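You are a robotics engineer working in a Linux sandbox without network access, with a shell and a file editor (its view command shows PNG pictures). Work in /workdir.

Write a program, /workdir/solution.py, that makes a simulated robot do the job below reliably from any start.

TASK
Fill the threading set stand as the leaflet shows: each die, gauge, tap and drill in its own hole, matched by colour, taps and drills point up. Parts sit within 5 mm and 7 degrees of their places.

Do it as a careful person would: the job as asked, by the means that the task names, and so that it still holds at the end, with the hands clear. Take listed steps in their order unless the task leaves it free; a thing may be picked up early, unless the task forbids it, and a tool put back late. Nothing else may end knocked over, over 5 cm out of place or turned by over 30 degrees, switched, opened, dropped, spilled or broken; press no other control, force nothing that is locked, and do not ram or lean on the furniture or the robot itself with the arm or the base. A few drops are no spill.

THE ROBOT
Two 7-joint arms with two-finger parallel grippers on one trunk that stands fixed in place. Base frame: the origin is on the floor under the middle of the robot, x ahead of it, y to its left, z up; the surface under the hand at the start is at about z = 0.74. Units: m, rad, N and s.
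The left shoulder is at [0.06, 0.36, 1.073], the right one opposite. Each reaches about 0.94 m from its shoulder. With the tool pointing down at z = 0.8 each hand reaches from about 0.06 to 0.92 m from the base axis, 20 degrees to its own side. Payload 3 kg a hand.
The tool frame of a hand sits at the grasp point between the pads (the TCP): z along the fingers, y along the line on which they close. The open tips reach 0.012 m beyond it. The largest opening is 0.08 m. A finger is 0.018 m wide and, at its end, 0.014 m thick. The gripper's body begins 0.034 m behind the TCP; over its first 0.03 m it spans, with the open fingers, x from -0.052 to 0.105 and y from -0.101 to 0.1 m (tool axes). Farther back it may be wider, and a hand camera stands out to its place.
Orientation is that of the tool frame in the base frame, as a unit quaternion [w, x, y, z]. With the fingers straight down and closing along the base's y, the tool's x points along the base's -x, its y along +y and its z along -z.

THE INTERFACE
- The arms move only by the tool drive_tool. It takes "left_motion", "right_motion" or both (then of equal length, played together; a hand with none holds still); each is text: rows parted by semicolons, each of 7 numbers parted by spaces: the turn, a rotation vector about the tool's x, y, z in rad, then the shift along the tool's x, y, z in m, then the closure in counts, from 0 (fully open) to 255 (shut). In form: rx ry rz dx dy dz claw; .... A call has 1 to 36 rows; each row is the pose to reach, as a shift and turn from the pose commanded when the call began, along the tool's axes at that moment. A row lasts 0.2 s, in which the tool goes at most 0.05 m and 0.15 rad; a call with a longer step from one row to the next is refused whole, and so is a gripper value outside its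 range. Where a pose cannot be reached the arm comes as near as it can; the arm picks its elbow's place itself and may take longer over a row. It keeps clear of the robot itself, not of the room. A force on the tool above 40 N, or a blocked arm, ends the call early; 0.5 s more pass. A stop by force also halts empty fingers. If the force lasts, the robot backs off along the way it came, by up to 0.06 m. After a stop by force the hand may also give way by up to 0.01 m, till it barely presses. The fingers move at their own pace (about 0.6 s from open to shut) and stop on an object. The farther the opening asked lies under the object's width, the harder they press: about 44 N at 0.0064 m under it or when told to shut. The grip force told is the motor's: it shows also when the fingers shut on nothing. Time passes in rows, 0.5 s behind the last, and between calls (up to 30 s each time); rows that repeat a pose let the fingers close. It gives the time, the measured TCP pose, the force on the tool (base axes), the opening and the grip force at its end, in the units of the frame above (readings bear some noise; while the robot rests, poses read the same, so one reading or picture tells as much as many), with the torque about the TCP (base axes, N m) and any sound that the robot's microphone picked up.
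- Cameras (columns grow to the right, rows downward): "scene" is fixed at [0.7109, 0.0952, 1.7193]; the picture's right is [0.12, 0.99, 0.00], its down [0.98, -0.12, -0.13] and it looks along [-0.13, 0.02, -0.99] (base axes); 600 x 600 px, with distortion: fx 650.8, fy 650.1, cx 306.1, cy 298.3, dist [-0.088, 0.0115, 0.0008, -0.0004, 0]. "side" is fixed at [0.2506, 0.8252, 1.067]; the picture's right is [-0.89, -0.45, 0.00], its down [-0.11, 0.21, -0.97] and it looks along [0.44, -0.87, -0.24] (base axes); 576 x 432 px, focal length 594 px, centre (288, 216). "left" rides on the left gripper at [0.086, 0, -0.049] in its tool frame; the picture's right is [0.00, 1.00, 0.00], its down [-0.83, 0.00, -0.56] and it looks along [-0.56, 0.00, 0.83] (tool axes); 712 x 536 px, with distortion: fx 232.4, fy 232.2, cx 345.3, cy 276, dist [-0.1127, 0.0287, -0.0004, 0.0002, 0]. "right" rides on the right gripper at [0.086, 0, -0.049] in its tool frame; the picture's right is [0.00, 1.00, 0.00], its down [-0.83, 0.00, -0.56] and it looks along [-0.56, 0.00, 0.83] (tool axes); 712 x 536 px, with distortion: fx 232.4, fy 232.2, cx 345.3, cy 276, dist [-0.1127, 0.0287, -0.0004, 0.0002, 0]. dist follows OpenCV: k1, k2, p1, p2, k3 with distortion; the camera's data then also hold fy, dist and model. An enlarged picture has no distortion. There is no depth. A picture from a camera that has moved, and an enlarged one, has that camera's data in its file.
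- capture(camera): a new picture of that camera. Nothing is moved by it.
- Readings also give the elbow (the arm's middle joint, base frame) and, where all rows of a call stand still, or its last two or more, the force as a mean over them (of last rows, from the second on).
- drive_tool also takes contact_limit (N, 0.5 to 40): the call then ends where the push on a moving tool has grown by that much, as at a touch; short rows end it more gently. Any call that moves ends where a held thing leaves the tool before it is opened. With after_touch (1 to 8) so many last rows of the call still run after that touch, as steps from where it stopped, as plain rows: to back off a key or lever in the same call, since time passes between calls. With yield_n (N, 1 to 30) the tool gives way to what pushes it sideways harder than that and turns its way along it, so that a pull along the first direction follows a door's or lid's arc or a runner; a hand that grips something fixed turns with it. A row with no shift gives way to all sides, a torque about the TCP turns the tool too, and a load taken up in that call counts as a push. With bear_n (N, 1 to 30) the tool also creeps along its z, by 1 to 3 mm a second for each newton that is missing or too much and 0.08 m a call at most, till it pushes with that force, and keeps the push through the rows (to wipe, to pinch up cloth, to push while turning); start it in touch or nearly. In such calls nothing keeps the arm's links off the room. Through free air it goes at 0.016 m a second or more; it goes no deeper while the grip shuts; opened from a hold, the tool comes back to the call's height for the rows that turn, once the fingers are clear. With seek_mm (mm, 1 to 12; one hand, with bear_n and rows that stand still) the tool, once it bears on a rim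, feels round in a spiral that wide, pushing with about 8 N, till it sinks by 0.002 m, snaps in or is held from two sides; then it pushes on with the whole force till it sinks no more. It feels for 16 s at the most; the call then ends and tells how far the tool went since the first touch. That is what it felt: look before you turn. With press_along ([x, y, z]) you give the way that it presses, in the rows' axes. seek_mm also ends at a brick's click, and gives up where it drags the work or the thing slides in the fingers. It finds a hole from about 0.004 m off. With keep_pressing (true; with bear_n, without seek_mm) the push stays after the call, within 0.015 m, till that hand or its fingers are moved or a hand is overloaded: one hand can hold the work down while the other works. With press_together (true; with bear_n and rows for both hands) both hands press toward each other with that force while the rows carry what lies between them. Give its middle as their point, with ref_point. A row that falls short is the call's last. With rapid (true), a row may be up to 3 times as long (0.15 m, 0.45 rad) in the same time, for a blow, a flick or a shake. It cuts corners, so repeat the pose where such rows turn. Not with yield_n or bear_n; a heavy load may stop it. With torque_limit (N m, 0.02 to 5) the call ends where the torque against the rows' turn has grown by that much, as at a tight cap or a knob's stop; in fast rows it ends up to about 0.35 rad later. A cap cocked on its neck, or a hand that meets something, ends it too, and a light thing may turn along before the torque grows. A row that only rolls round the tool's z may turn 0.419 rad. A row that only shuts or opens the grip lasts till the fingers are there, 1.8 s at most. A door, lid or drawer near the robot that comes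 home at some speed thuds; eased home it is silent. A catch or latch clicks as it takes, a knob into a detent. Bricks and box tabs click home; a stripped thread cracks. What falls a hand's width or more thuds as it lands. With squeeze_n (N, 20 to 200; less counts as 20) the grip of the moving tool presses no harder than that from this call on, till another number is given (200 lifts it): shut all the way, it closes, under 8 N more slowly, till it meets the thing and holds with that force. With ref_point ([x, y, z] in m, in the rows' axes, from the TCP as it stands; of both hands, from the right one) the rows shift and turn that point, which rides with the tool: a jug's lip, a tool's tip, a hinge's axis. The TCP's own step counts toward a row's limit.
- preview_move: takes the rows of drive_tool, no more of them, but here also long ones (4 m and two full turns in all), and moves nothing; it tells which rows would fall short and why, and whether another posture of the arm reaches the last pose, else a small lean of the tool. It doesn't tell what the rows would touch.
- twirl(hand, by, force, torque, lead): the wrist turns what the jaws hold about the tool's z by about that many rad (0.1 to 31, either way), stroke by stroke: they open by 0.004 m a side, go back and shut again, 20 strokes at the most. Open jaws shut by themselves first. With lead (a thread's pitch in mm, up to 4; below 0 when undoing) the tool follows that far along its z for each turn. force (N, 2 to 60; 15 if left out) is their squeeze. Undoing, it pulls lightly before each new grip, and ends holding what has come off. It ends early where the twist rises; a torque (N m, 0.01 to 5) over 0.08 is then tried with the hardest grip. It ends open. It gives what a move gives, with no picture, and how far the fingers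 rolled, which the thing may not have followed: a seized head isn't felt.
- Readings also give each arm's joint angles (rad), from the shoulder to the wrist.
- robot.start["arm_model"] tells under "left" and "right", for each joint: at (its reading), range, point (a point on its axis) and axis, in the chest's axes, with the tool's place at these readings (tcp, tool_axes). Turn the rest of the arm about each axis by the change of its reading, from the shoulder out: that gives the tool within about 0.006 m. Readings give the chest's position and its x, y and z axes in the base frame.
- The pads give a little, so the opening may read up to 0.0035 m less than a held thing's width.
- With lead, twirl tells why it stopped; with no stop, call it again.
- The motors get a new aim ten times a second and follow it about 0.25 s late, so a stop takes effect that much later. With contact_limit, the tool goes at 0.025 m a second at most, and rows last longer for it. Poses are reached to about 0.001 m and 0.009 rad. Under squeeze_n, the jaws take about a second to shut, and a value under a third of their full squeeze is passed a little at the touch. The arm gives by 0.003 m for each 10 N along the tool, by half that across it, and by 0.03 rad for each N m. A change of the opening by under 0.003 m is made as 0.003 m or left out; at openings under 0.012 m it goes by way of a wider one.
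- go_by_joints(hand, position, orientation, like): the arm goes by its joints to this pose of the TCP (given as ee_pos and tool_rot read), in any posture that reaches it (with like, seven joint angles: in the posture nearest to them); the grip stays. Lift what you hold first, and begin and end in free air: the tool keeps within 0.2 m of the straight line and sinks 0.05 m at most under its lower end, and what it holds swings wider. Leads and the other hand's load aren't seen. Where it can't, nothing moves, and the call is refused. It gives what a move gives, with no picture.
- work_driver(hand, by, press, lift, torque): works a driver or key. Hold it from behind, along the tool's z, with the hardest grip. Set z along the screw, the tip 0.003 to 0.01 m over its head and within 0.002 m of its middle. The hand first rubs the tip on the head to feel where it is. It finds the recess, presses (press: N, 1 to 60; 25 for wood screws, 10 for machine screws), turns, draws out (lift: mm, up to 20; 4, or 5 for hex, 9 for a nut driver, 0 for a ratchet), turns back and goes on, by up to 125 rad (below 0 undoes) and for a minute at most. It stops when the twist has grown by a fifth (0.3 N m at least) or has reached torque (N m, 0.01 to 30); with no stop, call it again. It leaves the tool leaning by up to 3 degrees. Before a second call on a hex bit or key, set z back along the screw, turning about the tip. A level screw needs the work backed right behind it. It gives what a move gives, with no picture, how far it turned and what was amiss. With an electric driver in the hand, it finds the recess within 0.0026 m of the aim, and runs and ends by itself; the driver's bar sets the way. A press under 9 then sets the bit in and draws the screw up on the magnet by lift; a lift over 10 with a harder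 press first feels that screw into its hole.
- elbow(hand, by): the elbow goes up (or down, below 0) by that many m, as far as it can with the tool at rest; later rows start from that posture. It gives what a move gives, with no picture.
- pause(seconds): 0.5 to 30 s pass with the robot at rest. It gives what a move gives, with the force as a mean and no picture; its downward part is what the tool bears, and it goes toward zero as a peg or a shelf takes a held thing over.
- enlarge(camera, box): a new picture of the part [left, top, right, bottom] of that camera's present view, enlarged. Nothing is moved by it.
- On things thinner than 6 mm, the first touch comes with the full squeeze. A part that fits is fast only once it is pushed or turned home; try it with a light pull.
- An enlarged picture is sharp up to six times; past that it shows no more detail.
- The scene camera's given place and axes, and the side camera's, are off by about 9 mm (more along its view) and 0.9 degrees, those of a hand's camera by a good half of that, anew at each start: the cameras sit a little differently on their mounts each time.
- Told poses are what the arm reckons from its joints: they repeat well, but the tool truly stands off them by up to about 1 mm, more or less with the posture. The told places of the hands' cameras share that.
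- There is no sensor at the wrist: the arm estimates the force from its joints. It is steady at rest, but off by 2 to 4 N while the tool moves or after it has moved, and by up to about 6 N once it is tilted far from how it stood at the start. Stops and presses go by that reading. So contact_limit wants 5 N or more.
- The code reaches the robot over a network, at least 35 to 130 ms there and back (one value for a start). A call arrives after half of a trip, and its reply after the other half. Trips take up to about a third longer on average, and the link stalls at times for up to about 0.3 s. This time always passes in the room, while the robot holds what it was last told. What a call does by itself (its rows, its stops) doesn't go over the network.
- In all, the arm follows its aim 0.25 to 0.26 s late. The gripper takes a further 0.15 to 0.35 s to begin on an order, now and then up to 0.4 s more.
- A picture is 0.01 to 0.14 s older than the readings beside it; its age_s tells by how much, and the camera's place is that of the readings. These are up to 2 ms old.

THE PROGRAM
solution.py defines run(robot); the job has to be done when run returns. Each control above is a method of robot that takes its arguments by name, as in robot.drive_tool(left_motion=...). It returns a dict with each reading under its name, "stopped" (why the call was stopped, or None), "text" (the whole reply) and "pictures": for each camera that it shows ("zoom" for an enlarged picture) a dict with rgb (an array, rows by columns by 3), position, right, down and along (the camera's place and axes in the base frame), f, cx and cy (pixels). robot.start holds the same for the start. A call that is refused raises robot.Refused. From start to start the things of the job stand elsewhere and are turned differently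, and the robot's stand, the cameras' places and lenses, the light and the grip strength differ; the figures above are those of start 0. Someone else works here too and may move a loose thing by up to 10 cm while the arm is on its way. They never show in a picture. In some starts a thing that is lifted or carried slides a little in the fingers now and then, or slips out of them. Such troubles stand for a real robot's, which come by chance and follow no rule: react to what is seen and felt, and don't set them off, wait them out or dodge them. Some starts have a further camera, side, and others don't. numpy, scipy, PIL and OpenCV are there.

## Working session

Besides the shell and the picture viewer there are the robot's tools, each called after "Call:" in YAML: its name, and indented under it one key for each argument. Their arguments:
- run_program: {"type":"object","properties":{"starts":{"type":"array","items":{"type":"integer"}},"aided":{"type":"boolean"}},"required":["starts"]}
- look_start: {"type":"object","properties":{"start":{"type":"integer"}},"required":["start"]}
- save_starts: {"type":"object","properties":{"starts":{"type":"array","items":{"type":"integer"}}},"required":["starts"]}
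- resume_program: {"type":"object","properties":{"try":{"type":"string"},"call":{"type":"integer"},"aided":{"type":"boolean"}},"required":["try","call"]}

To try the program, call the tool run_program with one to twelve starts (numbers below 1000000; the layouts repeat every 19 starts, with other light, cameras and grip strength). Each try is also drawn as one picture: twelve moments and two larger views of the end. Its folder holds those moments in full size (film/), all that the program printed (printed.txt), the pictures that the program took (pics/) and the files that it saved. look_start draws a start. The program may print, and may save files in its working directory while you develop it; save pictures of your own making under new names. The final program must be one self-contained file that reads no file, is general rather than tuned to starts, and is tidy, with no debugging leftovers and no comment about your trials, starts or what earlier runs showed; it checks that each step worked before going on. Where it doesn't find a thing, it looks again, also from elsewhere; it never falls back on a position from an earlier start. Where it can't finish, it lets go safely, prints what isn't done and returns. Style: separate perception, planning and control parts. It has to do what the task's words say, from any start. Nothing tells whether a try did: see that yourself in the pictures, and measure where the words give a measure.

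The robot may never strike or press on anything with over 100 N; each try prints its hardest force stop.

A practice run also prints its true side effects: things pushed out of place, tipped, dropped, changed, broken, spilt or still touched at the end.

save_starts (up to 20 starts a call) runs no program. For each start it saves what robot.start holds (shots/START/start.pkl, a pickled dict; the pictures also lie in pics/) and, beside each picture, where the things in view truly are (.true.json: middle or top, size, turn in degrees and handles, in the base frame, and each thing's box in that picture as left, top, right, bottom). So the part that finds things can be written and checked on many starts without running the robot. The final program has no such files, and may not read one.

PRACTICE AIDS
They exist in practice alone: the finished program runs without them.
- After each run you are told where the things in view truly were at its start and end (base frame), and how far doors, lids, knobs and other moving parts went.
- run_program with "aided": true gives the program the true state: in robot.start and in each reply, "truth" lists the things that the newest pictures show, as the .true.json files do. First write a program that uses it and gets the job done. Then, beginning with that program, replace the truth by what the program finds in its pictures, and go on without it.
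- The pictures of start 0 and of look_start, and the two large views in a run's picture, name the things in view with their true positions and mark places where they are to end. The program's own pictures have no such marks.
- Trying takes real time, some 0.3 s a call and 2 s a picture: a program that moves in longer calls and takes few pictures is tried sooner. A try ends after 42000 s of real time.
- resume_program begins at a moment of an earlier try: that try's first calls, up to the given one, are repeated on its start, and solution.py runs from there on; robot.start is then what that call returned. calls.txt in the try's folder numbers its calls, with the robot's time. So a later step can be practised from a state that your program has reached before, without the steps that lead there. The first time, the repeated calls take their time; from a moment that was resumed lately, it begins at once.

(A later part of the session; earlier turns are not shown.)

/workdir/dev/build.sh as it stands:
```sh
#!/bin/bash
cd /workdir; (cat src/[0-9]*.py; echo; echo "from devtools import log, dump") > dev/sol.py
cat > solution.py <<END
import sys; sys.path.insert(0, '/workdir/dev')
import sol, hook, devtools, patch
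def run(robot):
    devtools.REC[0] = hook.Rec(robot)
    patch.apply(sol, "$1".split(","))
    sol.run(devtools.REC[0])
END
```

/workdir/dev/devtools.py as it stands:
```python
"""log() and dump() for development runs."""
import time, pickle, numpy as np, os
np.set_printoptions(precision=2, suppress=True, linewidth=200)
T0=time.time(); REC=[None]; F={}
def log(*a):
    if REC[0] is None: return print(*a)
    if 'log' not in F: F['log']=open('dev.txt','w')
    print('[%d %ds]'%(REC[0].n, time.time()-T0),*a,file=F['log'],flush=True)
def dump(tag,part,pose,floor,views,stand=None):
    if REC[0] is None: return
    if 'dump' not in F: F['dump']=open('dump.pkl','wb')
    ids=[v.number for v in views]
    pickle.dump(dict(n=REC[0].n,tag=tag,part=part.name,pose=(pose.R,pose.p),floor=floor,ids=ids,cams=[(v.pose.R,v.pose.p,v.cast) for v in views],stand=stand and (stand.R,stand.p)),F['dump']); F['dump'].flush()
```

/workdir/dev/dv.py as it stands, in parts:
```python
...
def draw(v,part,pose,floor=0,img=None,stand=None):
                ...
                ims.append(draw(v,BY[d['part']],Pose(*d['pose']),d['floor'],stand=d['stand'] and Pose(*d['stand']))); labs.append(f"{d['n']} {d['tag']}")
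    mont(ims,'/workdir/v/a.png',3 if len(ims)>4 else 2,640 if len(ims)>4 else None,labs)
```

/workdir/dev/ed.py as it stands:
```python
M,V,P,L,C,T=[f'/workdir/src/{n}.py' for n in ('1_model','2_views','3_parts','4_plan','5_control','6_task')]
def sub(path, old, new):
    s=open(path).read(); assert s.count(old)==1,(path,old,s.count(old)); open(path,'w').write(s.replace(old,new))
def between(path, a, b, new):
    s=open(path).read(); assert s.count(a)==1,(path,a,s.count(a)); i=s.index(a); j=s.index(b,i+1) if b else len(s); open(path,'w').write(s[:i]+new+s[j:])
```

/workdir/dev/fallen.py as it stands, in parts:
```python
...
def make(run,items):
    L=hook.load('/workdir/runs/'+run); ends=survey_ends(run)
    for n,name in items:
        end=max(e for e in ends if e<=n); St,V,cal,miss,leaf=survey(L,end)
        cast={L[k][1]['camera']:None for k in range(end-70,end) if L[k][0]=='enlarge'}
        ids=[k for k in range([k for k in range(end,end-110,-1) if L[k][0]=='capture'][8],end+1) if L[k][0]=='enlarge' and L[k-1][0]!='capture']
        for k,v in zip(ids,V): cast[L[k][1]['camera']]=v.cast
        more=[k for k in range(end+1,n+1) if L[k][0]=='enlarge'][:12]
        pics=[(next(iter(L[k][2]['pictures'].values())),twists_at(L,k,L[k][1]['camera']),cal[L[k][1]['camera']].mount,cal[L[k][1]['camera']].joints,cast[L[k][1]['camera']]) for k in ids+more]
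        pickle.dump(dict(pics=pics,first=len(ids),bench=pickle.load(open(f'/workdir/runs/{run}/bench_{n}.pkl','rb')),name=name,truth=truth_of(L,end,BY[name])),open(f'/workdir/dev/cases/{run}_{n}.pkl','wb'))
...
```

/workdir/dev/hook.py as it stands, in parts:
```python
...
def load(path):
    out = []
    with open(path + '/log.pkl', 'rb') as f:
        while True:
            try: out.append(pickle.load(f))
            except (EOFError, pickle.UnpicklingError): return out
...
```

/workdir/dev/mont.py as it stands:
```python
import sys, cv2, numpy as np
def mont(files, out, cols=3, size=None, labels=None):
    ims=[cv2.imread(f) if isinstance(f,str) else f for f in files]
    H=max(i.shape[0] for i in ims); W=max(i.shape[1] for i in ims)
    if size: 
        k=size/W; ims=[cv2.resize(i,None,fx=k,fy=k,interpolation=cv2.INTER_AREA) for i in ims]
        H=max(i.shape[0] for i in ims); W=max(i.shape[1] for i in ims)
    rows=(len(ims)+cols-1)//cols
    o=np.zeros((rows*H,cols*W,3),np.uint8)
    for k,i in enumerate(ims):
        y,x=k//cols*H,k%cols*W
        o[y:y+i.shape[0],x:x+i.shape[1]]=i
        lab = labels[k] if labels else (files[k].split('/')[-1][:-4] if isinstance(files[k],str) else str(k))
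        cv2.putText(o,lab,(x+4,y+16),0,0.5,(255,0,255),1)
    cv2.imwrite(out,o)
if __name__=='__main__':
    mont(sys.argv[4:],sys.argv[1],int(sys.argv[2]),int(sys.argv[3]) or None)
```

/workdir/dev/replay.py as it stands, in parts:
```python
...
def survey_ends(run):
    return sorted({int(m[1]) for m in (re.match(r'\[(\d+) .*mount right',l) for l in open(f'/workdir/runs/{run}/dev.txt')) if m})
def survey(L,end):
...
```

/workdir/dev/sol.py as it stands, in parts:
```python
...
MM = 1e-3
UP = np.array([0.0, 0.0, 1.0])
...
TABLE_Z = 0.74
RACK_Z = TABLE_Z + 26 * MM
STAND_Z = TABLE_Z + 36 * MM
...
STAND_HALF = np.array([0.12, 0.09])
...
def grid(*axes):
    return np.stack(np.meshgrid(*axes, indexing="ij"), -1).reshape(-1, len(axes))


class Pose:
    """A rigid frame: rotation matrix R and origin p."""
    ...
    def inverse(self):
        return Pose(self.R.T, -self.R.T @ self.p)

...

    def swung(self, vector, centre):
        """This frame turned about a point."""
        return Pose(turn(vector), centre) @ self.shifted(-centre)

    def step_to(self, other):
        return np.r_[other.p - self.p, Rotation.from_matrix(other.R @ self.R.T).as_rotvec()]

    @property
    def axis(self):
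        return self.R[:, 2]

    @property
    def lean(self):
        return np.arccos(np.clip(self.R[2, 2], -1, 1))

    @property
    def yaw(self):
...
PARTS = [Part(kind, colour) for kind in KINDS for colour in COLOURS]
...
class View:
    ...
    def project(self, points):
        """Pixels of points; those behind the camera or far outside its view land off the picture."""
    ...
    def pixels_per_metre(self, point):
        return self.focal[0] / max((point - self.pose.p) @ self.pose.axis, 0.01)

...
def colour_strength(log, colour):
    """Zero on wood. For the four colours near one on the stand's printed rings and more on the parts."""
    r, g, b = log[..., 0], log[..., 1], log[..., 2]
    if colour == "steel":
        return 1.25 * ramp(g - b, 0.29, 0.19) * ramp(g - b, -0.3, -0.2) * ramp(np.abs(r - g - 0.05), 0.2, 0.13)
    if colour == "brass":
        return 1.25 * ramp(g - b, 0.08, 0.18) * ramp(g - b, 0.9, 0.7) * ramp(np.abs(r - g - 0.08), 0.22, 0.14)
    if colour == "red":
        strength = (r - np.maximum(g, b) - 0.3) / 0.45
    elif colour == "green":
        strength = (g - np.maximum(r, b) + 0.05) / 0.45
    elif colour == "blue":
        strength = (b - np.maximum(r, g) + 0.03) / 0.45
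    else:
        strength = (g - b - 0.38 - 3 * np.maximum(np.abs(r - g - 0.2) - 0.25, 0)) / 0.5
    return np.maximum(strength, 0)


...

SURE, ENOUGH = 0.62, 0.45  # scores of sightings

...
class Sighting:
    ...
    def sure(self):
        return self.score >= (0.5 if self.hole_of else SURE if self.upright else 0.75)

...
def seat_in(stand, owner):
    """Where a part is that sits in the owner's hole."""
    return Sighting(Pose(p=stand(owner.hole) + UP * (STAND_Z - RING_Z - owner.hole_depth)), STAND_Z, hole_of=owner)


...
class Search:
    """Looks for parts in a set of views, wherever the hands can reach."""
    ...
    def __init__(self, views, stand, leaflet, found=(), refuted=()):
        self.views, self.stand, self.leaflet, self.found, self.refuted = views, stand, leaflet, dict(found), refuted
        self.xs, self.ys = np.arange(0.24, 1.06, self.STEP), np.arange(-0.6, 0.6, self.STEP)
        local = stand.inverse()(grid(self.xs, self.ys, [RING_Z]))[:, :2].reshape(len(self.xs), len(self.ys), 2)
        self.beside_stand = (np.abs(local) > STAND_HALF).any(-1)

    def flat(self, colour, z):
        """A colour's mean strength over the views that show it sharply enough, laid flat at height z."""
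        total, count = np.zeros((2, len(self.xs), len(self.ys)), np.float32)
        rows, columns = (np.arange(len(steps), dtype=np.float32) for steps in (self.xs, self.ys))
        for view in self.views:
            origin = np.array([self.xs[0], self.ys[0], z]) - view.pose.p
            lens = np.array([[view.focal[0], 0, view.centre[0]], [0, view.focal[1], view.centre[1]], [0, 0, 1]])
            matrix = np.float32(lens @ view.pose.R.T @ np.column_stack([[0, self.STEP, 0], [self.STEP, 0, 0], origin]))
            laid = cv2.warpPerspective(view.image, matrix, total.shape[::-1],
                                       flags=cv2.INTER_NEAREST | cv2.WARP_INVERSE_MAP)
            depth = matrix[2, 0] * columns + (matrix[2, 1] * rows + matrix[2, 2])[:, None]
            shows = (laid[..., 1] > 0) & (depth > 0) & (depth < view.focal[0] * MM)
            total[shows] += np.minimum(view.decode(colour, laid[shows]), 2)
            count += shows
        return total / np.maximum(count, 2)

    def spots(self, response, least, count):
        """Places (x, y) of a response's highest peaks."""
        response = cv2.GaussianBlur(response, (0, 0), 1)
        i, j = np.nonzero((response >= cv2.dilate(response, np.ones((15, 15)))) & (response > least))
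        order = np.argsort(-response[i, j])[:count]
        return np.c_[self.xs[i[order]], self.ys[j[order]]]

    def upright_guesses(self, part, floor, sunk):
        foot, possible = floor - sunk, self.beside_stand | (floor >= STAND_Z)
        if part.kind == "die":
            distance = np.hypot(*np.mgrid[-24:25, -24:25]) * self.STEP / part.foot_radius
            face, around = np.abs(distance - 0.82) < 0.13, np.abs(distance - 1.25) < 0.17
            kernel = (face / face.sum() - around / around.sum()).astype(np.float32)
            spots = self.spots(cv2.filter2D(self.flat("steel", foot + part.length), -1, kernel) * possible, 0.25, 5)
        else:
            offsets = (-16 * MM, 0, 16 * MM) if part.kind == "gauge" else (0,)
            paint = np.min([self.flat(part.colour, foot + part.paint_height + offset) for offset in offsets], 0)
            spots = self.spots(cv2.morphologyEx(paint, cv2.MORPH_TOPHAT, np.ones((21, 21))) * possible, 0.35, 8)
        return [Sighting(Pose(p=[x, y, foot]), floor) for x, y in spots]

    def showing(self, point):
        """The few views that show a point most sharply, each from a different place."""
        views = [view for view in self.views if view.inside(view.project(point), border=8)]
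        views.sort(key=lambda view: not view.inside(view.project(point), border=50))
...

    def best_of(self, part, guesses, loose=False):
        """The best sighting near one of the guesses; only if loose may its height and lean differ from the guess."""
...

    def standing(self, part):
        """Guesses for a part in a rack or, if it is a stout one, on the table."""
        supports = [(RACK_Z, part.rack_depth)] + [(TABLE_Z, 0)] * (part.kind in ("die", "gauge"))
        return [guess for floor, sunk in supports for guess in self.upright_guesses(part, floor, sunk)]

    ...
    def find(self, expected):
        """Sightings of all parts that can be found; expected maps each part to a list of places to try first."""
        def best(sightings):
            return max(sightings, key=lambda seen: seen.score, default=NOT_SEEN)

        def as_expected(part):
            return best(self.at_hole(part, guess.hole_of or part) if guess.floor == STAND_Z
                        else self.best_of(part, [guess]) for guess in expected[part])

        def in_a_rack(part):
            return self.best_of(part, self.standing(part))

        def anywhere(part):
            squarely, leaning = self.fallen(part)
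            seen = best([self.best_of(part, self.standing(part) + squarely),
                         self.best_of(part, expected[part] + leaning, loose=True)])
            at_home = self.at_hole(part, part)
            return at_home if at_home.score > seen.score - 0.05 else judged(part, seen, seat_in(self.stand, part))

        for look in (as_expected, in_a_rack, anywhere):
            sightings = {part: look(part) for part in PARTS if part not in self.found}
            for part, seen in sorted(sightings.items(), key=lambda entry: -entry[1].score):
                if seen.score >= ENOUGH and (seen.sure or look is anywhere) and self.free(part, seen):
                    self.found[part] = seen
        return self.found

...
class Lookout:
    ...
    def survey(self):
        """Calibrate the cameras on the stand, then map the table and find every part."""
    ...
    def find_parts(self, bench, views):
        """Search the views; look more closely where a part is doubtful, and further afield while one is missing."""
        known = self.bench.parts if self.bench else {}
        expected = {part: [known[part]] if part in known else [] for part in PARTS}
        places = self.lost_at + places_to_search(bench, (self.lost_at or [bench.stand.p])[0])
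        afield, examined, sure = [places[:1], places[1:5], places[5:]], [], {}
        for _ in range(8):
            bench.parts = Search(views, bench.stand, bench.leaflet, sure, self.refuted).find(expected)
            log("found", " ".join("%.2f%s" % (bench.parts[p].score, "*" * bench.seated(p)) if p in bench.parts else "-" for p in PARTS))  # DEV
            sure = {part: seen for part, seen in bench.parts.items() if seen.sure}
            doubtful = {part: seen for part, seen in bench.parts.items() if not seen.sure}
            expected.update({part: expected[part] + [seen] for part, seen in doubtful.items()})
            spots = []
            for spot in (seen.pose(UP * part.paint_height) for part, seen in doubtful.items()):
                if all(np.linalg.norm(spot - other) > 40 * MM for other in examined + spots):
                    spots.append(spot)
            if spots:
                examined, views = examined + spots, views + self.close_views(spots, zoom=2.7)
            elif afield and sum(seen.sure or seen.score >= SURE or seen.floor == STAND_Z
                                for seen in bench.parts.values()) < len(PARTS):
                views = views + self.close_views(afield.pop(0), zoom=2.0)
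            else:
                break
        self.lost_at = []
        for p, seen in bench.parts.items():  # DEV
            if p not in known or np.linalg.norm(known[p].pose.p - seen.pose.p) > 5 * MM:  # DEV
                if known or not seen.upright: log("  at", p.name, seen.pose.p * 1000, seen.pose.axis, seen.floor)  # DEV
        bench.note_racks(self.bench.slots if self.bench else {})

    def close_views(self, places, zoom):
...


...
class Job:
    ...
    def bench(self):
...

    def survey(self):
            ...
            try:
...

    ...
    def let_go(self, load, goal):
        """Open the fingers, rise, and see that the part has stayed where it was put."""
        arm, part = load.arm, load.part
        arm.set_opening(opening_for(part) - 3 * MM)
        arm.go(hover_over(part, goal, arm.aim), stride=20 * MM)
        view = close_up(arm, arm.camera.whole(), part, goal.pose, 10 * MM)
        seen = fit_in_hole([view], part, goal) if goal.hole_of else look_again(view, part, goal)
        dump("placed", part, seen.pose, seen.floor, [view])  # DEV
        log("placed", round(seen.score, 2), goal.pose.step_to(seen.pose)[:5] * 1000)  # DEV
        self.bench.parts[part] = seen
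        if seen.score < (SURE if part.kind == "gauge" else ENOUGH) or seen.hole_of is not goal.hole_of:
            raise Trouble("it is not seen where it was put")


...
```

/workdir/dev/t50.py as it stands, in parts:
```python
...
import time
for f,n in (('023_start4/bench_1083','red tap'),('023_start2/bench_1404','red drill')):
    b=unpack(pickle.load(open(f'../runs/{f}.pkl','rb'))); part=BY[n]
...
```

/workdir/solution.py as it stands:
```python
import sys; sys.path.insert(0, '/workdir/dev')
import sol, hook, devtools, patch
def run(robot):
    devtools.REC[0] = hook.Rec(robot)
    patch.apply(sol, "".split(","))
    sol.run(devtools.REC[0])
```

```bash
cd /workdir/dev && ls /tmp/sv | wc -l && cat > t59.py <<'E'
import sys,pickle,glob
from sol import *
def ring(d,a,w): k=np.abs(d-a)<w; return k/k.sum()
def rank(s,resp,xy):
    resp=cv2.GaussianBlur(resp,(0,0),1)
    i,j=np.nonzero((resp>=cv2.dilate(resp,np.ones((15,15))))&(resp>0.01)); o=np.argsort(-resp[i,j]); i,j=i[o],j[o]
    d=np.hypot(s.xs[i]-xy[0],s.ys[j]-xy[1]); k=np.flatnonzero(d<.006)
    return '%2d %.2f %.1f'%(k[0],resp[i[k[0]],j[k[0]]],d[k[0]]*1e3) if len(k) else ' - ---- ---'
for f in sys.argv[1:]:
    St,V,leaf,found=pickle.load(open(f,'rb'))
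    if 'start151' in f:
        found['yellow die']=(Pose(p=[.612,-.148,RACK_Z]),RACK_Z,1); found['blue die']=(Pose(p=[.704,.266,RACK_Z]),RACK_Z,1)
    s=Search(V,St,leaf)
    front=(leaf.inverse()(grid(s.xs,s.ys,[TABLE_Z]))[:,0]<0).reshape(s.beside_stand.shape)&s.beside_stand
    row=[]
    for part in PARTS[:4]:
        pose,floor,_=found[part.name]; d=np.hypot(*np.mgrid[-28:29,-28:29])*s.STEP/part.foot_radius
        st=cv2.filter2D(s.flat('steel',floor+part.length),-1,np.float32(ring(d,.82,.13)-ring(d,1.25,.17)))
        pf=s.flat(part.colour,floor+part.length*.8)
        pa=cv2.filter2D(pf,-1,np.float32(ring(d,1.1,.17)-ring(d,.6,.2)-ring(d,1.7,.15)))
        row.append(' | '.join(rank(s,r*front,pose.p) for r in (st,pa)))
    print(f[8:-4].ljust(13),' || '.join(row),flush=True)
E
export OMP_NUM_THREADS=1 OPENBLAS_NUM_THREADS=1; ls /tmp/sv/*.pkl | xargs -P2 -n6 python3 t59.py > o1.txt 2>&1; sort o1.txt
```

```text
35
017_start5     1 0.89 0.2 |  9 0.07 1.4 ||  0 0.77 0.8 |  6 0.02 2.1 ||  0 0.85 0.6 |  4 0.12 0.6 ||  0 0.91 0.8 |  2 0.04 1.4
018_start11    1 0.79 0.6 |  6 0.05 0.9 ||  0 0.70 0.9 |  - ---- --- ||  0 0.74 0.4 |  8 0.06 1.1 ||  0 0.91 0.5 |  2 0.06 1.1
018_start18    1 0.63 0.8 |  9 0.03 2.5 ||  3 0.47 0.6 |  - ---- --- ||  0 0.59 1.1 |  7 0.08 0.4 ||  0 0.78 0.6 |  - ---- ---
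018_start3     1 0.84 0.5 | 12 0.06 2.1 ||  1 0.74 0.9 | 11 0.01 2.0 ||  0 0.85 0.6 |  4 0.10 0.9 ||  0 1.02 0.9 |  4 0.05 0.9
021_start22    1 0.92 0.3 |  9 0.04 1.8 ||  0 0.75 1.1 |  - ---- --- ||  0 0.85 1.0 |  8 0.07 1.0 ||  0 1.05 1.2 |  5 0.03 2.5
021_start30    1 0.86 0.2 |  9 0.06 1.7 ||  0 0.74 0.3 |  - ---- --- ||  0 0.78 1.0 |  4 0.08 0.7 ||  0 0.98 0.3 |  3 0.06 1.6
022_start1     0 0.98 0.7 |  4 0.09 0.7 ||  0 0.93 0.1 |  - ---- --- ||  0 1.05 0.6 |  4 0.12 0.6 ||  0 1.13 0.8 |  0 0.07 1.2
022_start6     1 0.84 0.4 |  6 0.08 1.4 ||  0 0.78 0.7 |  - ---- --- ||  0 0.90 0.4 |  4 0.11 0.4 ||  0 0.96 0.5 |  2 0.07 1.7
023_start2     0 1.01 0.6 |  3 0.10 1.6 ||  2 0.62 1.0 |  - ---- --- ||  0 0.71 1.0 |  4 0.08 1.0 ||  0 1.12 0.6 |  0 0.08 1.6
024_start4     - ---- --- |  - ---- --- ||  - ---- --- |  - ---- --- ||  - ---- --- |  - ---- --- ||  - ---- --- |  - ---- ---
025_start102   0 0.94 0.8 |  8 0.08 0.7 ||  0 0.86 0.8 |  5 0.02 1.9 ||  0 0.95 0.8 |  3 0.12 0.8 ||  0 1.07 0.4 |  3 0.04 1.7
025_start103   0 1.03 0.6 |  4 0.08 1.9 ||  0 0.94 0.7 |  8 0.02 1.5 ||  0 1.14 1.1 |  4 0.11 1.1 ||  0 1.14 1.0 |  0 0.08 1.7
025_start104   1 0.82 0.2 |  6 0.05 3.1 ||  0 0.84 0.5 |  - ---- --- ||  0 1.03 0.6 |  5 0.11 1.0 ||  0 0.95 1.1 |  2 0.06 1.1
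025_start105   1 0.91 0.1 | 11 0.05 1.4 ||  0 0.94 1.0 |  - ---- --- ||  0 1.11 0.9 |  4 0.15 0.7 ||  0 1.10 1.0 |  2 0.08 1.0
025_start107   0 0.99 0.5 |  5 0.07 1.4 ||  0 0.95 0.6 | 10 0.02 0.6 ||  0 1.12 0.5 |  2 0.13 1.0 ||  0 1.13 0.5 |  0 0.12 2.2
026_start108   1 0.85 0.9 |  8 0.05 3.2 ||  0 0.89 0.4 |  5 0.02 2.1 ||  0 1.09 0.3 |  4 0.10 0.3 ||  0 1.08 0.5 |  4 0.03 3.0
026_start109   1 0.80 0.6 |  4 0.04 1.7 ||  1 0.64 0.9 | 11 0.01 0.9 ||  0 0.88 0.5 |  5 0.09 1.3 ||  0 0.98 0.4 | 12 0.02 1.6
026_start110   1 0.86 0.5 |  4 0.07 2.0 ||  0 0.84 0.5 |  - ---- --- ||  0 1.03 0.7 |  4 0.11 0.8 ||  0 1.02 0.9 |  3 0.05 0.9
026_start111   1 0.82 0.6 |  3 0.09 1.6 ||  0 0.92 0.2 |  - ---- --- ||  0 1.03 1.0 |  4 0.09 0.5 ||  0 1.05 0.7 |  0 0.10 0.7
026_start112   1 0.92 0.2 |  0 0.08 1.7 ||  0 0.93 0.7 |  9 0.01 2.7 ||  0 1.11 0.3 |  4 0.14 0.3 ||  0 1.12 0.7 |  0 0.09 2.3
027_start114   1 0.88 0.7 |  8 0.07 1.3 ||  0 0.82 0.9 |  5 0.01 1.4 ||  0 0.91 1.1 |  5 0.09 1.1 ||  0 1.05 0.7 |  0 0.11 1.1
027_start115   1 0.79 0.5 | 12 0.07 1.0 ||  0 0.77 0.6 |  4 0.04 1.3 ||  0 0.95 0.1 |  4 0.14 0.1 ||  0 0.92 1.0 |  4 0.06 2.3
027_start116   1 0.97 0.4 |  7 0.09 1.8 ||  3 0.58 0.4 |  - ---- --- ||  2 0.51 0.5 |  6 0.07 1.3 ||  0 1.06 0.8 |  0 0.07 1.2
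027_start117   1 0.70 0.3 |  9 0.04 0.3 ||  0 0.64 0.8 |  9 0.02 0.8 ||  0 0.70 0.6 |  4 0.11 0.6 ||  0 0.74 0.6 |  4 0.03 2.8
027_start118   1 0.95 1.2 |  6 0.09 0.9 ||  0 0.74 0.8 |  - ---- --- ||  0 0.79 0.1 |  4 0.09 0.1 ||  0 1.11 0.6 |  0 0.06 2.5
027_start119   0 1.00 0.4 |  6 0.09 1.3 ||  0 0.95 0.8 |  - ---- --- ||  0 1.07 0.5 |  4 0.12 0.5 ||  0 1.11 0.7 |  0 0.08 1.5
027_start120   1 1.00 0.7 |  7 0.06 0.8 ||  0 0.95 0.6 |  - ---- --- ||  0 0.96 0.1 |  2 0.15 0.1 ||  0 1.13 0.7 |  0 0.14 1.2
027_start125   1 0.92 0.2 |  4 0.07 1.7 ||  0 0.95 0.4 |  - ---- --- ||  0 1.07 0.7 |  4 0.10 0.7 ||  0 1.08 0.2 |  1 0.08 0.2
027_start132   1 0.59 1.3 |  8 0.05 1.0 ||  1 0.49 1.2 |  4 0.03 1.9 ||  1 0.63 1.2 |  6 0.09 0.7 ||  0 0.69 0.9 |  - ---- ---
028_start133   1 0.85 0.5 | 18 0.04 2.1 ||  0 0.92 0.6 |  - ---- --- ||  0 1.04 0.5 |  4 0.11 0.5 ||  0 1.07 0.1 |  0 0.11 1.6
028_start134   1 0.97 0.3 |  6 0.09 1.4 ||  0 0.92 0.4 |  - ---- --- ||  0 1.06 0.8 |  4 0.11 0.7 ||  0 1.14 0.7 |  2 0.07 2.1
028_start135   1 0.82 0.4 |  4 0.06 1.1 ||  0 0.63 0.9 |  - ---- --- ||  0 0.66 1.1 |  4 0.12 1.1 ||  0 0.85 0.6 |  2 0.07 0.6
028_start136   1 0.86 0.5 | 21 0.02 0.5 ||  0 0.92 0.7 |  - ---- --- ||  0 0.99 0.5 |  4 0.12 0.5 ||  0 1.09 0.6 |  2 0.05 1.6
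028_start144   1 0.80 0.8 |  8 0.05 0.8 ||  0 0.90 0.7 |  4 0.02 0.7 ||  0 1.01 0.1 |  4 0.13 0.1 ||  0 0.94 0.5 |  3 0.07 1.0
028_start151   3 0.55 0.5 | 10 0.02 2.9 ||  6 0.37 1.1 |  - ---- --- ||  2 0.54 0.5 |  8 0.06 0.5 ||  1 0.62 0.8 |  - ---- ---
```

```bash
cd /workdir/dev && rm -f /tmp/sv/024_start4.pkl && cat > t60.py <<'E'
import sys,pickle,glob
import sol
from sol import *
cs=sol.colour_strength
sol.colour_strength=lambda log,c: cs(log,'steel')*np.expm1(log[...,1])/18 if c=='shine' else cs(log,c)
def ring(d,a,w): k=np.abs(d-a)<w; return np.float32(k/k.sum())
def rank(s,resp,xy,others):
    resp=cv2.GaussianBlur(resp,(0,0),1)
    i,j=np.nonzero((resp>=cv2.dilate(resp,np.ones((15,15))))&(resp>0.01)); o=np.argsort(-resp[i,j]); i,j=i[o],j[o]
    d=np.hypot(s.xs[i]-xy[0],s.ys[j]-xy[1]); k=np.flatnonzero(d<.006)
    false=[n for n in range(min(len(i),30)) if all(np.hypot(s.xs[i[n]]-p[0],s.ys[j[n]]-p[1])>.03 for p in others)]
    return (k[0],resp[i[k[0]],j[k[0]]],resp[i[false[0]],j[false[0]]],d[k[0]]*1e3) if len(k) else (99,0,1,0)
for f in sys.argv[1:]:
    St,V,leaf,found=pickle.load(open(f,'rb'))
    if 'start151' in f:
        found['yellow die']=(Pose(p=[.612,-.148,RACK_Z]),RACK_Z,1); found['blue die']=(Pose(p=[.704,.266,RACK_Z]),RACK_Z,1)
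    s=Search(V,St,leaf)
    front=(leaf.inverse()(grid(s.xs,s.ys,[TABLE_Z]))[:,0]<0).reshape(s.beside_stand.shape)&s.beside_stand
    rows=[]; others=[found[p.name][0].p for p in PARTS[:4]]
    for part in PARTS[:4]:
        pose,floor,_=found[part.name]; d=np.hypot(*np.mgrid[-28:29,-28:29])*s.STEP/part.foot_radius
        face,around,centre=ring(d,.82,.13),ring(d,1.25,.17),ring(d,0,.55)
        A=cv2.filter2D(s.flat('steel',floor+part.length),-1,face-around)
        sh=s.flat('shine',floor+part.length); B=cv2.filter2D(sh,-1,face-around); H=cv2.filter2D(sh,-1,face-centre)
        rows.append([rank(s,r*front,pose.p,others) for r in (A,B,B+H,np.sqrt(np.maximum(B,0)*np.maximum(H,0)))])
    pickle.dump(np.array(rows),open(f.replace('/sv/','/rk_'),'wb'))
E
export OMP_NUM_THREADS=1 OPENBLAS_NUM_THREADS=1; ls /tmp/sv/*.pkl | xargs -P2 -n6 python3 t60.py; python3 - <<'E'
import glob,pickle,numpy as np
np.set_printoptions(precision=2,suppress=True,linewidth=200)
fs=sorted(glob.glob('/tmp/rk_*')); R=np.array([pickle.load(open(f,'rb')) for f in fs])
for v,n in enumerate('A B B+H sqrt'.split()):
    x=R[:,:,v]; print(n,'worst rank',x[...,0].max(0),'min resp',x[...,1].min(0),'min ratio to false',(x[...,1]/x[...,2]).min(0),'median ratio',np.median(x[...,1]/x[...,2],0),'max off',x[...,3].max(0))
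print(R[-1].transpose(1,0,2).reshape(4,-1))
E
```

```text
A worst rank [3. 6. 2. 1.] min resp [0.55 0.37 0.51 0.62] min ratio to false [0.64 0.68 0.85 0.99] median ratio [0.89 1.35 1.56 2.17] max off [1.26 1.18 1.23 1.25]
B worst rank [1. 1. 0. 0.] min resp [0.41 0.51 0.62 0.53] min ratio to false [0.91 0.84 1.17 1.39] median ratio [1.12 1.21 1.68 2.11] max off [0.86 1.15 1.   1.17]
B+H worst rank [0. 0. 0. 0.] min resp [0.62 0.77 1.01 0.87] min ratio to false [1.46 1.88 2.41 2.08] median ratio [2.   2.44 3.33 3.02] max off [0.86 1.15 1.   1.17]
sqrt worst rank [1. 0. 0. 0.] min resp [0.29 0.36 0.49 0.43] min ratio to false [1.73 2.01 2.62 2.09] median ratio [2.55 2.45 3.35 3.16] max off [0.86 1.15 1.   1.17]
[[3.   0.55 0.83 0.5  6.   0.37 0.55 1.12 2.   0.54 0.6  0.53 1.   0.62 0.63 0.76]
 [0.   0.56 0.54 0.5  1.   0.59 0.7  0.71 0.   0.7  0.55 0.53 0.   0.73 0.53 0.76]
 [0.   0.85 0.51 0.5  0.   0.96 0.51 0.71 0.   1.21 0.5  0.53 0.   1.24 0.41 0.76]
 [0.   0.4  0.18 0.5  0.   0.46 0.23 0.71 0.   0.6  0.22 0.53 0.   0.61 0.2  0.76]]
```

```bash
cd /workdir/dev && python3 - <<'E'
from ed import *
sub(V,'''    if colour == "brass":
''','''    if colour == "sheen":
        return colour_strength(log, "steel") * np.expm1(g) / 18
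    if colour == "brass":
''')
sub(V,'''    """Zero on wood. For the four colours near one on the stand's printed rings and more on the parts."""''','''    """Zero on wood. For the four colours near one on the stand's printed rings and more on the parts.
    Anything grey counts as steel; sheen is that times its brightness."""''')
between(P,'        local = stand.inverse()(grid(self.xs','\n    def flat(','''        points = grid(self.xs, self.ys, [TABLE_Z]).reshape(len(self.xs), len(self.ys), 3)
        self.beside_stand = (np.abs(stand.inverse()(points)[..., :2]) > STAND_HALF).any(-1)
        self.before_leaflet = leaflet.inverse()(points)[..., 0] < 15 * MM
''')
sub(P,'''        """Places (x, y) of a response's highest peaks."""
        response = cv2.GaussianBlur(response, (0, 0), 1)
''','''        """Places (x, y) of a response's highest peaks, the leaflet's pictures left out."""
        response = cv2.GaussianBlur(response, (0, 0), 1) * self.before_leaflet
''')
between(P,'            face, around = np.abs(distance - 0.82)','        else:\n            offsets','''            face, beyond, bore = np.abs(distance - 0.82) < 0.13, np.abs(distance - 1.25) < 0.17, distance < 0.55
            kernel = np.float32(2 * face / face.sum() - beyond / beyond.sum() - bore / bore.sum())
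            spots = self.spots(cv2.filter2D(self.flat("sheen", foot + part.length), -1, kernel) * possible, 0.2, 8)
''')
E
bash build.sh; cat > t61.py <<'E'
import sys,pickle,glob
from sol import *
for f in sys.argv[1:]:
    St,V,leaf,found=pickle.load(open(f,'rb'))
    if 'start151' in f:
        found['yellow die']=(Pose(p=[.612,-.148,RACK_Z]),RACK_Z,1); found['blue die']=(Pose(p=[.704,.266,RACK_Z]),RACK_Z,1)
    s=Search(V,St,leaf); rows=[]; last=[]
    spots=s.spots
    def spy(resp,least,count):
        last[:]=[cv2.GaussianBlur(resp,(0,0),1)]; return spots(resp,least,count)
    s.spots=spy
    for part in PARTS:
        pose,floor,_=found[part.name]
        if pose.lean>.3: rows.append([0,9,0,1,0]); continue
        G=s.upright_guesses(part,floor,part.rack_depth*(floor==RACK_Z)); d=np.array([np.linalg.norm((g.pose.p-pose.p)[:2]) for g in G]+[9]); k=d.argmin()
        resp=last[0][np.abs(s.xs-G[k].pose.p[0]).argmin(),np.abs(s.ys-G[k].pose.p[1]).argmin()]
        allg=s.standing(part)
        wrong=s.best_of(part,[g for g in allg if all(np.linalg.norm((g.pose.p-q[0].p)[:2])>.025 for q in found.values())])
        rows.append([k,resp,d[k]*1e3,s.best_of(part,allg).score,wrong.score])
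    pickle.dump(np.array(rows),open(f.replace('/sv/','/rk_'),'wb'))
E
export OMP_NUM_THREADS=1 OPENBLAS_NUM_THREADS=1; ls /tmp/sv/*.pkl | xargs -P2 -n6 python3 t61.py; cat > t62.py <<'E'
import glob,pickle,numpy as np
np.set_printoptions(precision=2,suppress=True,linewidth=200)
fs=sorted(glob.glob('/tmp/rk_*')); R=np.array([pickle.load(open(f,'rb')) for f in fs])
print('worst rank',R[...,0].max(0)); print('min resp  ',R[...,1].min(0)); print('max off   ',R[...,2].max(0)); print('min score ',R[...,3].min(0)); print('max wrong ',R[...,4].max(0))
E
python3 t62.py
```

```text
worst rank [0. 0. 0. 0. 2. 0. 0. 0. 4. 3. 4. 3. 6. 3. 4. 2.]
min resp   [0.62 0.77 1.01 0.87 1.61 0.98 1.67 1.47 1.23 0.66 1.08 0.75 0.92 0.76 0.78 1.18]
max off    [  0.86   1.15   1.     1.17   4.73   5.91   7.83   9.71   3.62   5.07   4.42   6.76   4.02   4.56 166.49   7.07]
min score  [0.77 0.81 0.91 0.91 0.98 0.75 0.92 0.77 0.74 0.69 0.71 0.61 0.8  0.67 0.72 0.8 ]
max wrong  [0.68 0.38 0.23 0.   0.63 0.36 0.46 0.   0.59 0.   0.73 0.4  0.51 0.48 0.54 0.52]
```

```bash
cd /workdir/dev && cat > t63.py <<'E'
import sys,pickle,glob
from sol import *
from mont import mont
import dv
fs=sorted(glob.glob('/tmp/rk_*')); R=np.array([pickle.load(open(f,'rb')) for f in fs])
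ims=[];labs=[]
for a,b in zip(*np.nonzero(R[...,4]>.52)):
    part=PARTS[b]; St,V,leaf,found=pickle.load(open(fs[a].replace('/rk_','/sv/'),'rb'))
    s=Search(V,St,leaf); w=s.best_of(part,[g for g in s.standing(part) if all(np.linalg.norm((g.pose.p-q[0].p)[:2])>.025 for q in found.values())])
    print(fs[a][8:-4],part.name,round(w.score,2),w.pose.p.round(3),w.floor)
    mid=w.pose(UP*part.paint_height)
    for v in s.showing(mid)[:2]:
        im=np.uint8(np.clip(np.expm1(v.image[...,:3]/86)*14,0,255))[:,:,::-1].copy(); im=dv.draw(v,part,w.pose,w.floor,im)
        c=v.project(mid).astype(int); h=int(v.pixels_per_metre(mid)*.05)
        im=np.pad(im,((h,h),(h,h),(0,0)))[c[1]:c[1]+2*h,c[0]:c[0]+2*h]
        ims.append(cv2.resize(im,(220,220),interpolation=cv2.INTER_AREA)); labs.append(f'{part.name} {w.score:.2f}')
mont(ims[:32],'/workdir/v/a.png',8,None,labs[:32])
E
python3 t63.py
```

```text
021_start22 yellow tap 0.59 [0.83 0.3  0.74] 0.766
021_start22 red tap 0.73 [0.82 0.3  0.74] 0.766
022_start1 yellow gauge 0.63 [ 0.58 -0.38  0.75] 0.766
025_start102 yellow die 0.54 [ 0.67 -0.35  0.77] 0.766
026_start112 yellow gauge 0.56 [ 0.58 -0.27  0.75] 0.766
027_start114 red drill 0.54 [ 0.72 -0.31  0.74] 0.766
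027_start120 yellow die 0.56 [ 0.67 -0.35  0.77] 0.766
027_start125 red drill 0.52 [ 0.82 -0.46  0.74] 0.766
028_start136 yellow die 0.68 [ 0.77 -0.25  0.77] 0.766
```

View /workdir/v/a.png

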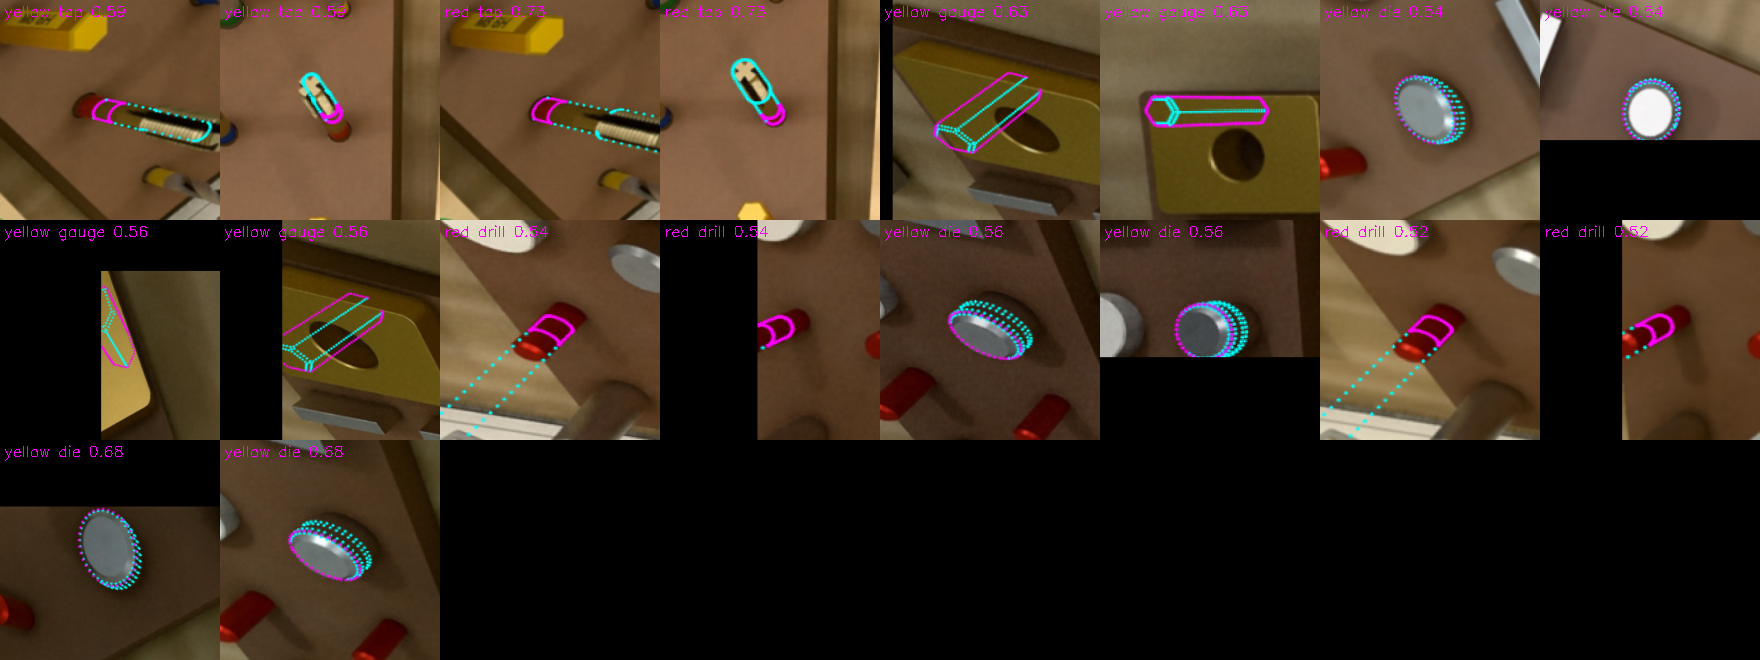

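```bash
cd /workdir/dev && python3 - <<'E'
from ed import *
between(P,'    @property\n    def sure(self):','    @property\n    def frame','''    def sure_of(self, part):
        """Can this hardly be something else? Many things look a little like a die, a gauge or a lying part."""
        plain = part.kind in ("die", "gauge") or not self.upright
        return self.score >= (0.5 if self.hole_of else 0.74 if plain else GOOD)

''')
sub(P,'SURE, ENOUGH = 0.62, 0.45','GOOD, ENOUGH = 0.62, 0.45')
sub(P,'(seen.sure or look is anywhere)','(seen.sure_of(part) or look is anywhere)')
sub(P,'def upright_guesses(self, part, floor, sunk):','def upright_guesses(self, part, floor, sunk, count=10):')
sub(P,'-1, kernel) * possible, 0.2, 8)','-1, kernel) * possible, 0.15, count)')
sub(P,'np.ones((21, 21))) * possible, 0.35, 8)','np.ones((21, 21))) * possible, 0.25, count)')
sub(P,'def standing(self, part):','def standing(self, part, count=10):')
sub(P,'for guess in self.upright_guesses(part, floor, sunk)]','for guess in self.upright_guesses(part, floor, sunk, count)]')
sub(P,'self.best_of(part, self.standing(part) + squarely)','self.best_of(part, self.standing(part, 30) + squarely)')
sub(T,'''            sure = {part: seen for part, seen in bench.parts.items() if seen.sure}
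            doubtful = {part: seen for part, seen in bench.parts.items() if not seen.sure}
''','''            sure = {part: seen for part, seen in bench.parts.items() if seen.sure_of(part)}
            doubtful = {part: seen for part, seen in bench.parts.items() if part not in sure}
            likely = [seen for seen in doubtful.values()
                      if seen.floor == STAND_Z or seen.score >= GOOD and not seen.upright]
''')
between(T,'            elif afield and sum(','                views = views + self.close_views(afield','''            elif afield and len(sure) + len(likely) < len(PARTS):
''')
sub(T,'(SURE if part.kind == "gauge" else ENOUGH)','(GOOD if part.kind == "gauge" else ENOUGH)')
E
cd ..; bash dev/build.sh; python3 dev/final.py /tmp/f.py; cd dev; cat > t64.py <<'E'
import sys,pickle,time
from sol import *
for f in sys.argv[1:]:
    St,V,leaf,old=pickle.load(open(f,'rb')); t=time.time()
    new=Search(V,St,leaf).find({p:[] for p in PARTS})
    odd=[(p.name,round(new[p].score,2) if p in new else None,new[p].pose.p.round(3) if p in new else 0) for p in PARTS if p not in new or p.name not in old or np.linalg.norm(new[p].pose.p-old[p.name][0].p)>.001 or not new[p].sure_of(p)]
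    print(f[8:-4],round(time.time()-t),odd or '',flush=True)
E
export OMP_NUM_THREADS=1 OPENBLAS_NUM_THREADS=1; ls /tmp/sv/*.pkl | xargs -P2 -n6 python3 t64.py | sort | tr '\n' ';'; echo; cat xb.py rb.py | head -60; ls cases cases_b | head -40
```

```text
unused ['_', 'run']
undefined [] lines 2279
017_start5 19 ;018_start11 25 ;018_start18 17 ;018_start3 29 ;021_start22 40 [('green tap', np.float64(0.61), array([ 0.73, -0.08,  0.74])), ('red drill', np.float64(0.51), array([0.83, 0.3 , 0.74]))];021_start30 18 ;022_start1 19 ;022_start6 18 ;023_start2 17 ;025_start102 19 ;025_start103 18 ;025_start104 18 ;025_start105 18 ;025_start107 18 ;026_start108 18 ;026_start109 18 ;026_start110 18 ;026_start111 17 ;026_start112 18 ;027_start114 19 ;027_start115 18 ;027_start116 17 ;027_start117 29 ;027_start118 18 ;027_start119 20 ;027_start120 18 ;027_start125 19 ;027_start132 31 ;028_start133 18 ;028_start134 18 ;028_start135 24 ;028_start136 28 ;028_start144 18 ;028_start151 17 [('yellow die', np.float64(0.94), array([ 0.61, -0.15,  0.77])), ('blue die', np.float64(0.81), array([0.7 , 0.27, 0.77]))];
import numpy as np, pickle, time, os, sys
from scipy.spatial.transform import Rotation as Rot
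import cv2

def pose(r, h):
    q = r[h+'_tool_rot']
    return np.array(r[h+'_ee_pos']), Rot.from_quat([q[1], q[2], q[3], q[0]]).as_matrix()

def down(yaw=0, tilt=0, roll=0):
    R = np.diag([-1., 1, -1])
    return Rot.from_euler('z', yaw).as_matrix() @ R @ Rot.from_euler('y', tilt).as_matrix() @ Rot.from_euler('x', roll).as_matrix()

def proj(pic, P):
    d = np.asarray(P, float) - pic['position']
    x = d @ pic['right'] / (d @ pic['along']); y = d @ pic['down'] / (d @ pic['along'])
    if 'dist' in pic:
        k1, k2, p1, p2, k3 = pic['dist']; r2 = x*x+y*y; s = 1+k1*r2+k2*r2*r2
        x, y = x*s+2*p1*x*y+p2*(r2+2*x*x), y*s+p1*(r2+2*y*y)+2*p2*x*y
    return np.stack([pic['cx']+pic['f']*x, pic['cy']+pic.get('fy', pic['f'])*y], -1)

class B:
    def __init__(s, robot):
        s.robot = robot; s.r = robot.start; s.claw = {'left': 0, 'right': 0}; s.n = 0
    def move(s, h, p, R, hold=0, step=0.04, **kw):
        p0, R0 = pose(s.r, h)
        d = R0.T @ (np.array(p) - p0); w = Rot.from_matrix(R0.T @ R).as_rotvec()
        n = int(max(1, np.ceil(np.linalg.norm(d)/step), np.ceil(np.linalg.norm(w)/0.12)))
        ks = list(range(1, n+1))+[n]*hold
        rows = ';'.join(' '.join('%.5f' % v for v in list(w*k/n)+list(d*k/n))+' %d' % s.claw[h] for k in ks)
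        t = time.time()
        s.r = s.robot.drive_tool(**{h+'_motion': rows}, **kw)
        p1, R1 = pose(s.r, h)
        print('move', h, n, np.round(p1, 4), np.round((p1-p)*1000, 2), np.round(Rot.from_matrix(R.T@R1).as_rotvec(), 4), s.r['stopped'], s.r[h+'_wrist_force'], s.r[h+'_opening'], round(time.time()-t, 2), s.r['time_s'])
    def grip(s, h, claw, n=1, **kw):
        s.claw[h] = claw
        s.r = s.robot.drive_tool(**{h+'_motion': ';'.join(['0 0 0 0 0 0 %d' % claw]*n)}, **kw)
        print('grip', h, claw, s.r[h+'_opening'], s.r[h+'_gripper_force'], s.r[h+'_wrist_force'], s.r[h+'_ee_pos'], s.r['stopped'], s.r['time_s'])
    def snap(s, cam, box=None, name=''):
        t = time.time()
        r = s.robot.capture(camera=cam) if box is None else s.robot.enlarge(camera=cam, box=[int(v) for v in box])
        pic = list(r['pictures'].values())[0]
        pic['cam'] = cam; pic['box'] = box; pic['state'] = {k: v for k, v in s.r.items() if k not in ('pictures', 'text')}; pic['truth'] = r.get('truth')
        print('snap', s.n, name, cam, pic['f'])
        pickle.dump(pic, open('snap%02d.pkl' % s.n, 'wb'))
        cv2.imwrite('snap%02d.png' % s.n, pic['rgb'][:, :, ::-1]); s.n += 1
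        return pic
    def zoom(s, cam, P, half, full=None):
        full = full or list(s.robot.capture(camera=cam)['pictures'].values())[0]
        u, v = proj(full, P); H, W = full['rgb'].shape[:2]
        return s.snap(cam, [max(0, u-half), max(0, v-half*H/W), min(W, u+half), min(H, v+half*H/W)])
"""bench(run,k): the bench after survey k, rebuilt from the log (cached)."""
from replay import *
import pickle,os,sys
BY={p.name:p for p in PARTS}
def pack(b):
    return dict(stand=(b.stand.R,b.stand.p),leaflet=(b.leaflet.R,b.leaflet.p),clutter=b.clutter,racks=b.racks,slots={p.name:(s.pose.R,s.pose.p) for p,s in b.slots.items()},
      parts={p.name:(s.pose.R,s.pose.p,s.floor,s.score,s.hole_of and s.hole_of.name) for p,s in b.parts.items()})
def unpack(d):
    b=Bench(Pose(*d['stand']),Pose(*d['leaflet'])); b.clutter,b.racks,b.slots=d['clutter'],d["racks"],{BY[n]:Sighting(Pose(*x),RACK_Z) for n,x in d["slots"].items()}
    for n,(R,p,fl,sc,h) in d['parts'].items(): b.parts[BY[n]]=Sighting(Pose(R,p),fl,sc,BY.get(h))
cases:
022_start1_1071.pkl
022_start1_1457.pkl
022_start1_422.pkl
022_start1_4553.pkl
022_start1_702.pkl
022_start1_886.pkl
022_start1_974.pkl
022_start2_1111.pkl
022_start2_596.pkl
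022_start2_726.pkl
022_start2_827.pkl
022_start4_1076.pkl
022_start4_649.pkl
022_start4_742.pkl
022_start4_947.pkl
022_start6_1008.pkl
022_start6_1260.pkl
022_start6_842.pkl

cases_b:
022_start1_1071.pkl
022_start1_1457.pkl
022_start1_422.pkl
022_start1_4553.pkl
022_start1_702.pkl
022_start1_886.pkl
022_start1_974.pkl
022_start2_1111.pkl
022_start2_596.pkl
022_start2_726.pkl
022_start2_827.pkl
022_start4_1076.pkl
022_start4_649.pkl
022_start4_742.pkl
022_start4_947.pkl
022_start6_1008.pkl
022_start6_1260.pkl
022_start6_842.pkl
```

```bash
cd /workdir/dev && cat fallen.py | head -50; cat > t65.py <<'E'
"""All later surveys of runs with drops: old against new search, with the extra views of that survey."""
import sys,importlib,pickle,time,re,glob
which=sys.argv[1]
if which=='old': sys.modules['sol']=importlib.import_module('sol_old')
import hook,replay
from sol import *
out={}
for run in ['022_start1','022_start2','022_start4','022_start6','023_start2','023_start4','028_start136']:
    L=hook.load('/workdir/runs/'+run); txt=open(f'/workdir/runs/{run}/dev.txt').read()
    for end in replay.survey_ends(run)[1:7]:
        try: St,V,cal,miss,leaf=replay.survey(L,end)
        except Exception as e: continue
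        f=Search(V,St,leaf).find({p:[seat_in(St,p)] for p in PARTS})
        for p in PARTS: out[run,end,p.name]=(f[p].pose(UP*p.paint_height),f[p].pose.axis,f[p].score,f[p].hole_of is p) if p in f else None
        del V
    del L
pickle.dump(out,open(f'/tmp/cmp2_{which}.pkl','wb'))
E
export OMP_NUM_THREADS=1 OPENBLAS_NUM_THREADS=1; (python3 t65.py old > o1.txt 2>&1 & python3 t65.py new > o2.txt 2>&1; wait); cat o1.txt o2.txt; python3 - <<'E'
import pickle,numpy as np
np.set_printoptions(precision=3,suppress=True)
a,b=(pickle.load(open(f'/tmp/cmp2_{w}.pkl','rb')) for w in ('old','new')); print(len(a),len(b))
f=lambda x: x and (x[0],x[1].round(1),round(float(x[2]),2),x[3])
for k in a:
    x,y=a[k],b[k]
    if (x is None)!=(y is None) or x and (np.linalg.norm(x[0]-y[0])>.002 or x[3]!=y[3] or x[1]@y[1]<.98): print(k,f(x),f(y))
E
```

```text
"""Cases of fallen parts: views, bench and truth, cached small."""
from rb import *
from dv import draw
from mont import mont
import glob
def truth_of(L,n,part,near=None):
    for k in range(n,n-90,-1):
        T=L[k][2].get('truth') or []
        c=[t for t in T if part.kind in t['name'].replace('bit','') and (abs(max(t['size'])-part.length)<.002 if part.kind=='gauge' else part.colour in t['name']) and ('band' in t['name'] or 'plug' in t['name'])]
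        if c: return c[0]
def make(run,items):
    L=hook.load('/workdir/runs/'+run); ends=survey_ends(run)
    for n,name in items:
        end=max(e for e in ends if e<=n); St,V,cal,miss,leaf=survey(L,end)
        cast={L[k][1]['camera']:None for k in range(end-70,end) if L[k][0]=='enlarge'}
        ids=[k for k in range([k for k in range(end,end-110,-1) if L[k][0]=='capture'][8],end+1) if L[k][0]=='enlarge' and L[k-1][0]!='capture']
        for k,v in zip(ids,V): cast[L[k][1]['camera']]=v.cast
        more=[k for k in range(end+1,n+1) if L[k][0]=='enlarge'][:12]
        pics=[(next(iter(L[k][2]['pictures'].values())),twists_at(L,k,L[k][1]['camera']),cal[L[k][1]['camera']].mount,cal[L[k][1]['camera']].joints,cast[L[k][1]['camera']]) for k in ids+more]
        pickle.dump(dict(pics=pics,first=len(ids),bench=pickle.load(open(f'/workdir/runs/{run}/bench_{n}.pkl','rb')),name=name,truth=truth_of(L,end,BY[name])),open(f'/workdir/dev/cases/{run}_{n}.pkl','wb'))
def load(f):
    d=pickle.load(open(f,'rb'))
    V=[View({**p,'rgb':cv2.imdecode(p['jpg'],1)},tw,Calibration(m,j),c) for p,tw,m,j,c in d['pics']]
    return V,d['first'],unpack(d['bench']),BY[d['name']],d['truth']
CASES=lambda:sorted(glob.glob('/workdir/dev/cases/*.pkl'))
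if __name__=='__main__':
    os.makedirs('cases',exist_ok=True)
    make('022_start1',[(422,'green gauge'),(702,'blue gauge'),(886,'yellow tap'),(974,'yellow tap'),(1071,'yellow tap'),(1457,'red drill'),(4553,'yellow drill')])
    make('022_start2',[(596,'yellow tap'),(726,'red tap'),(827,'green tap'),(1111,'red drill')])
    make('022_start4',[(649,'blue gauge'),(742,'green tap'),(947,'red tap'),(1076,'red drill')])
    make('022_start6',[(842,'yellow tap'),(1008,'blue tap'),(1260,'blue drill')])
Still running in the background as job /tmp/bash_jobs.1000/6763d75a4538 (pid 28849).
```

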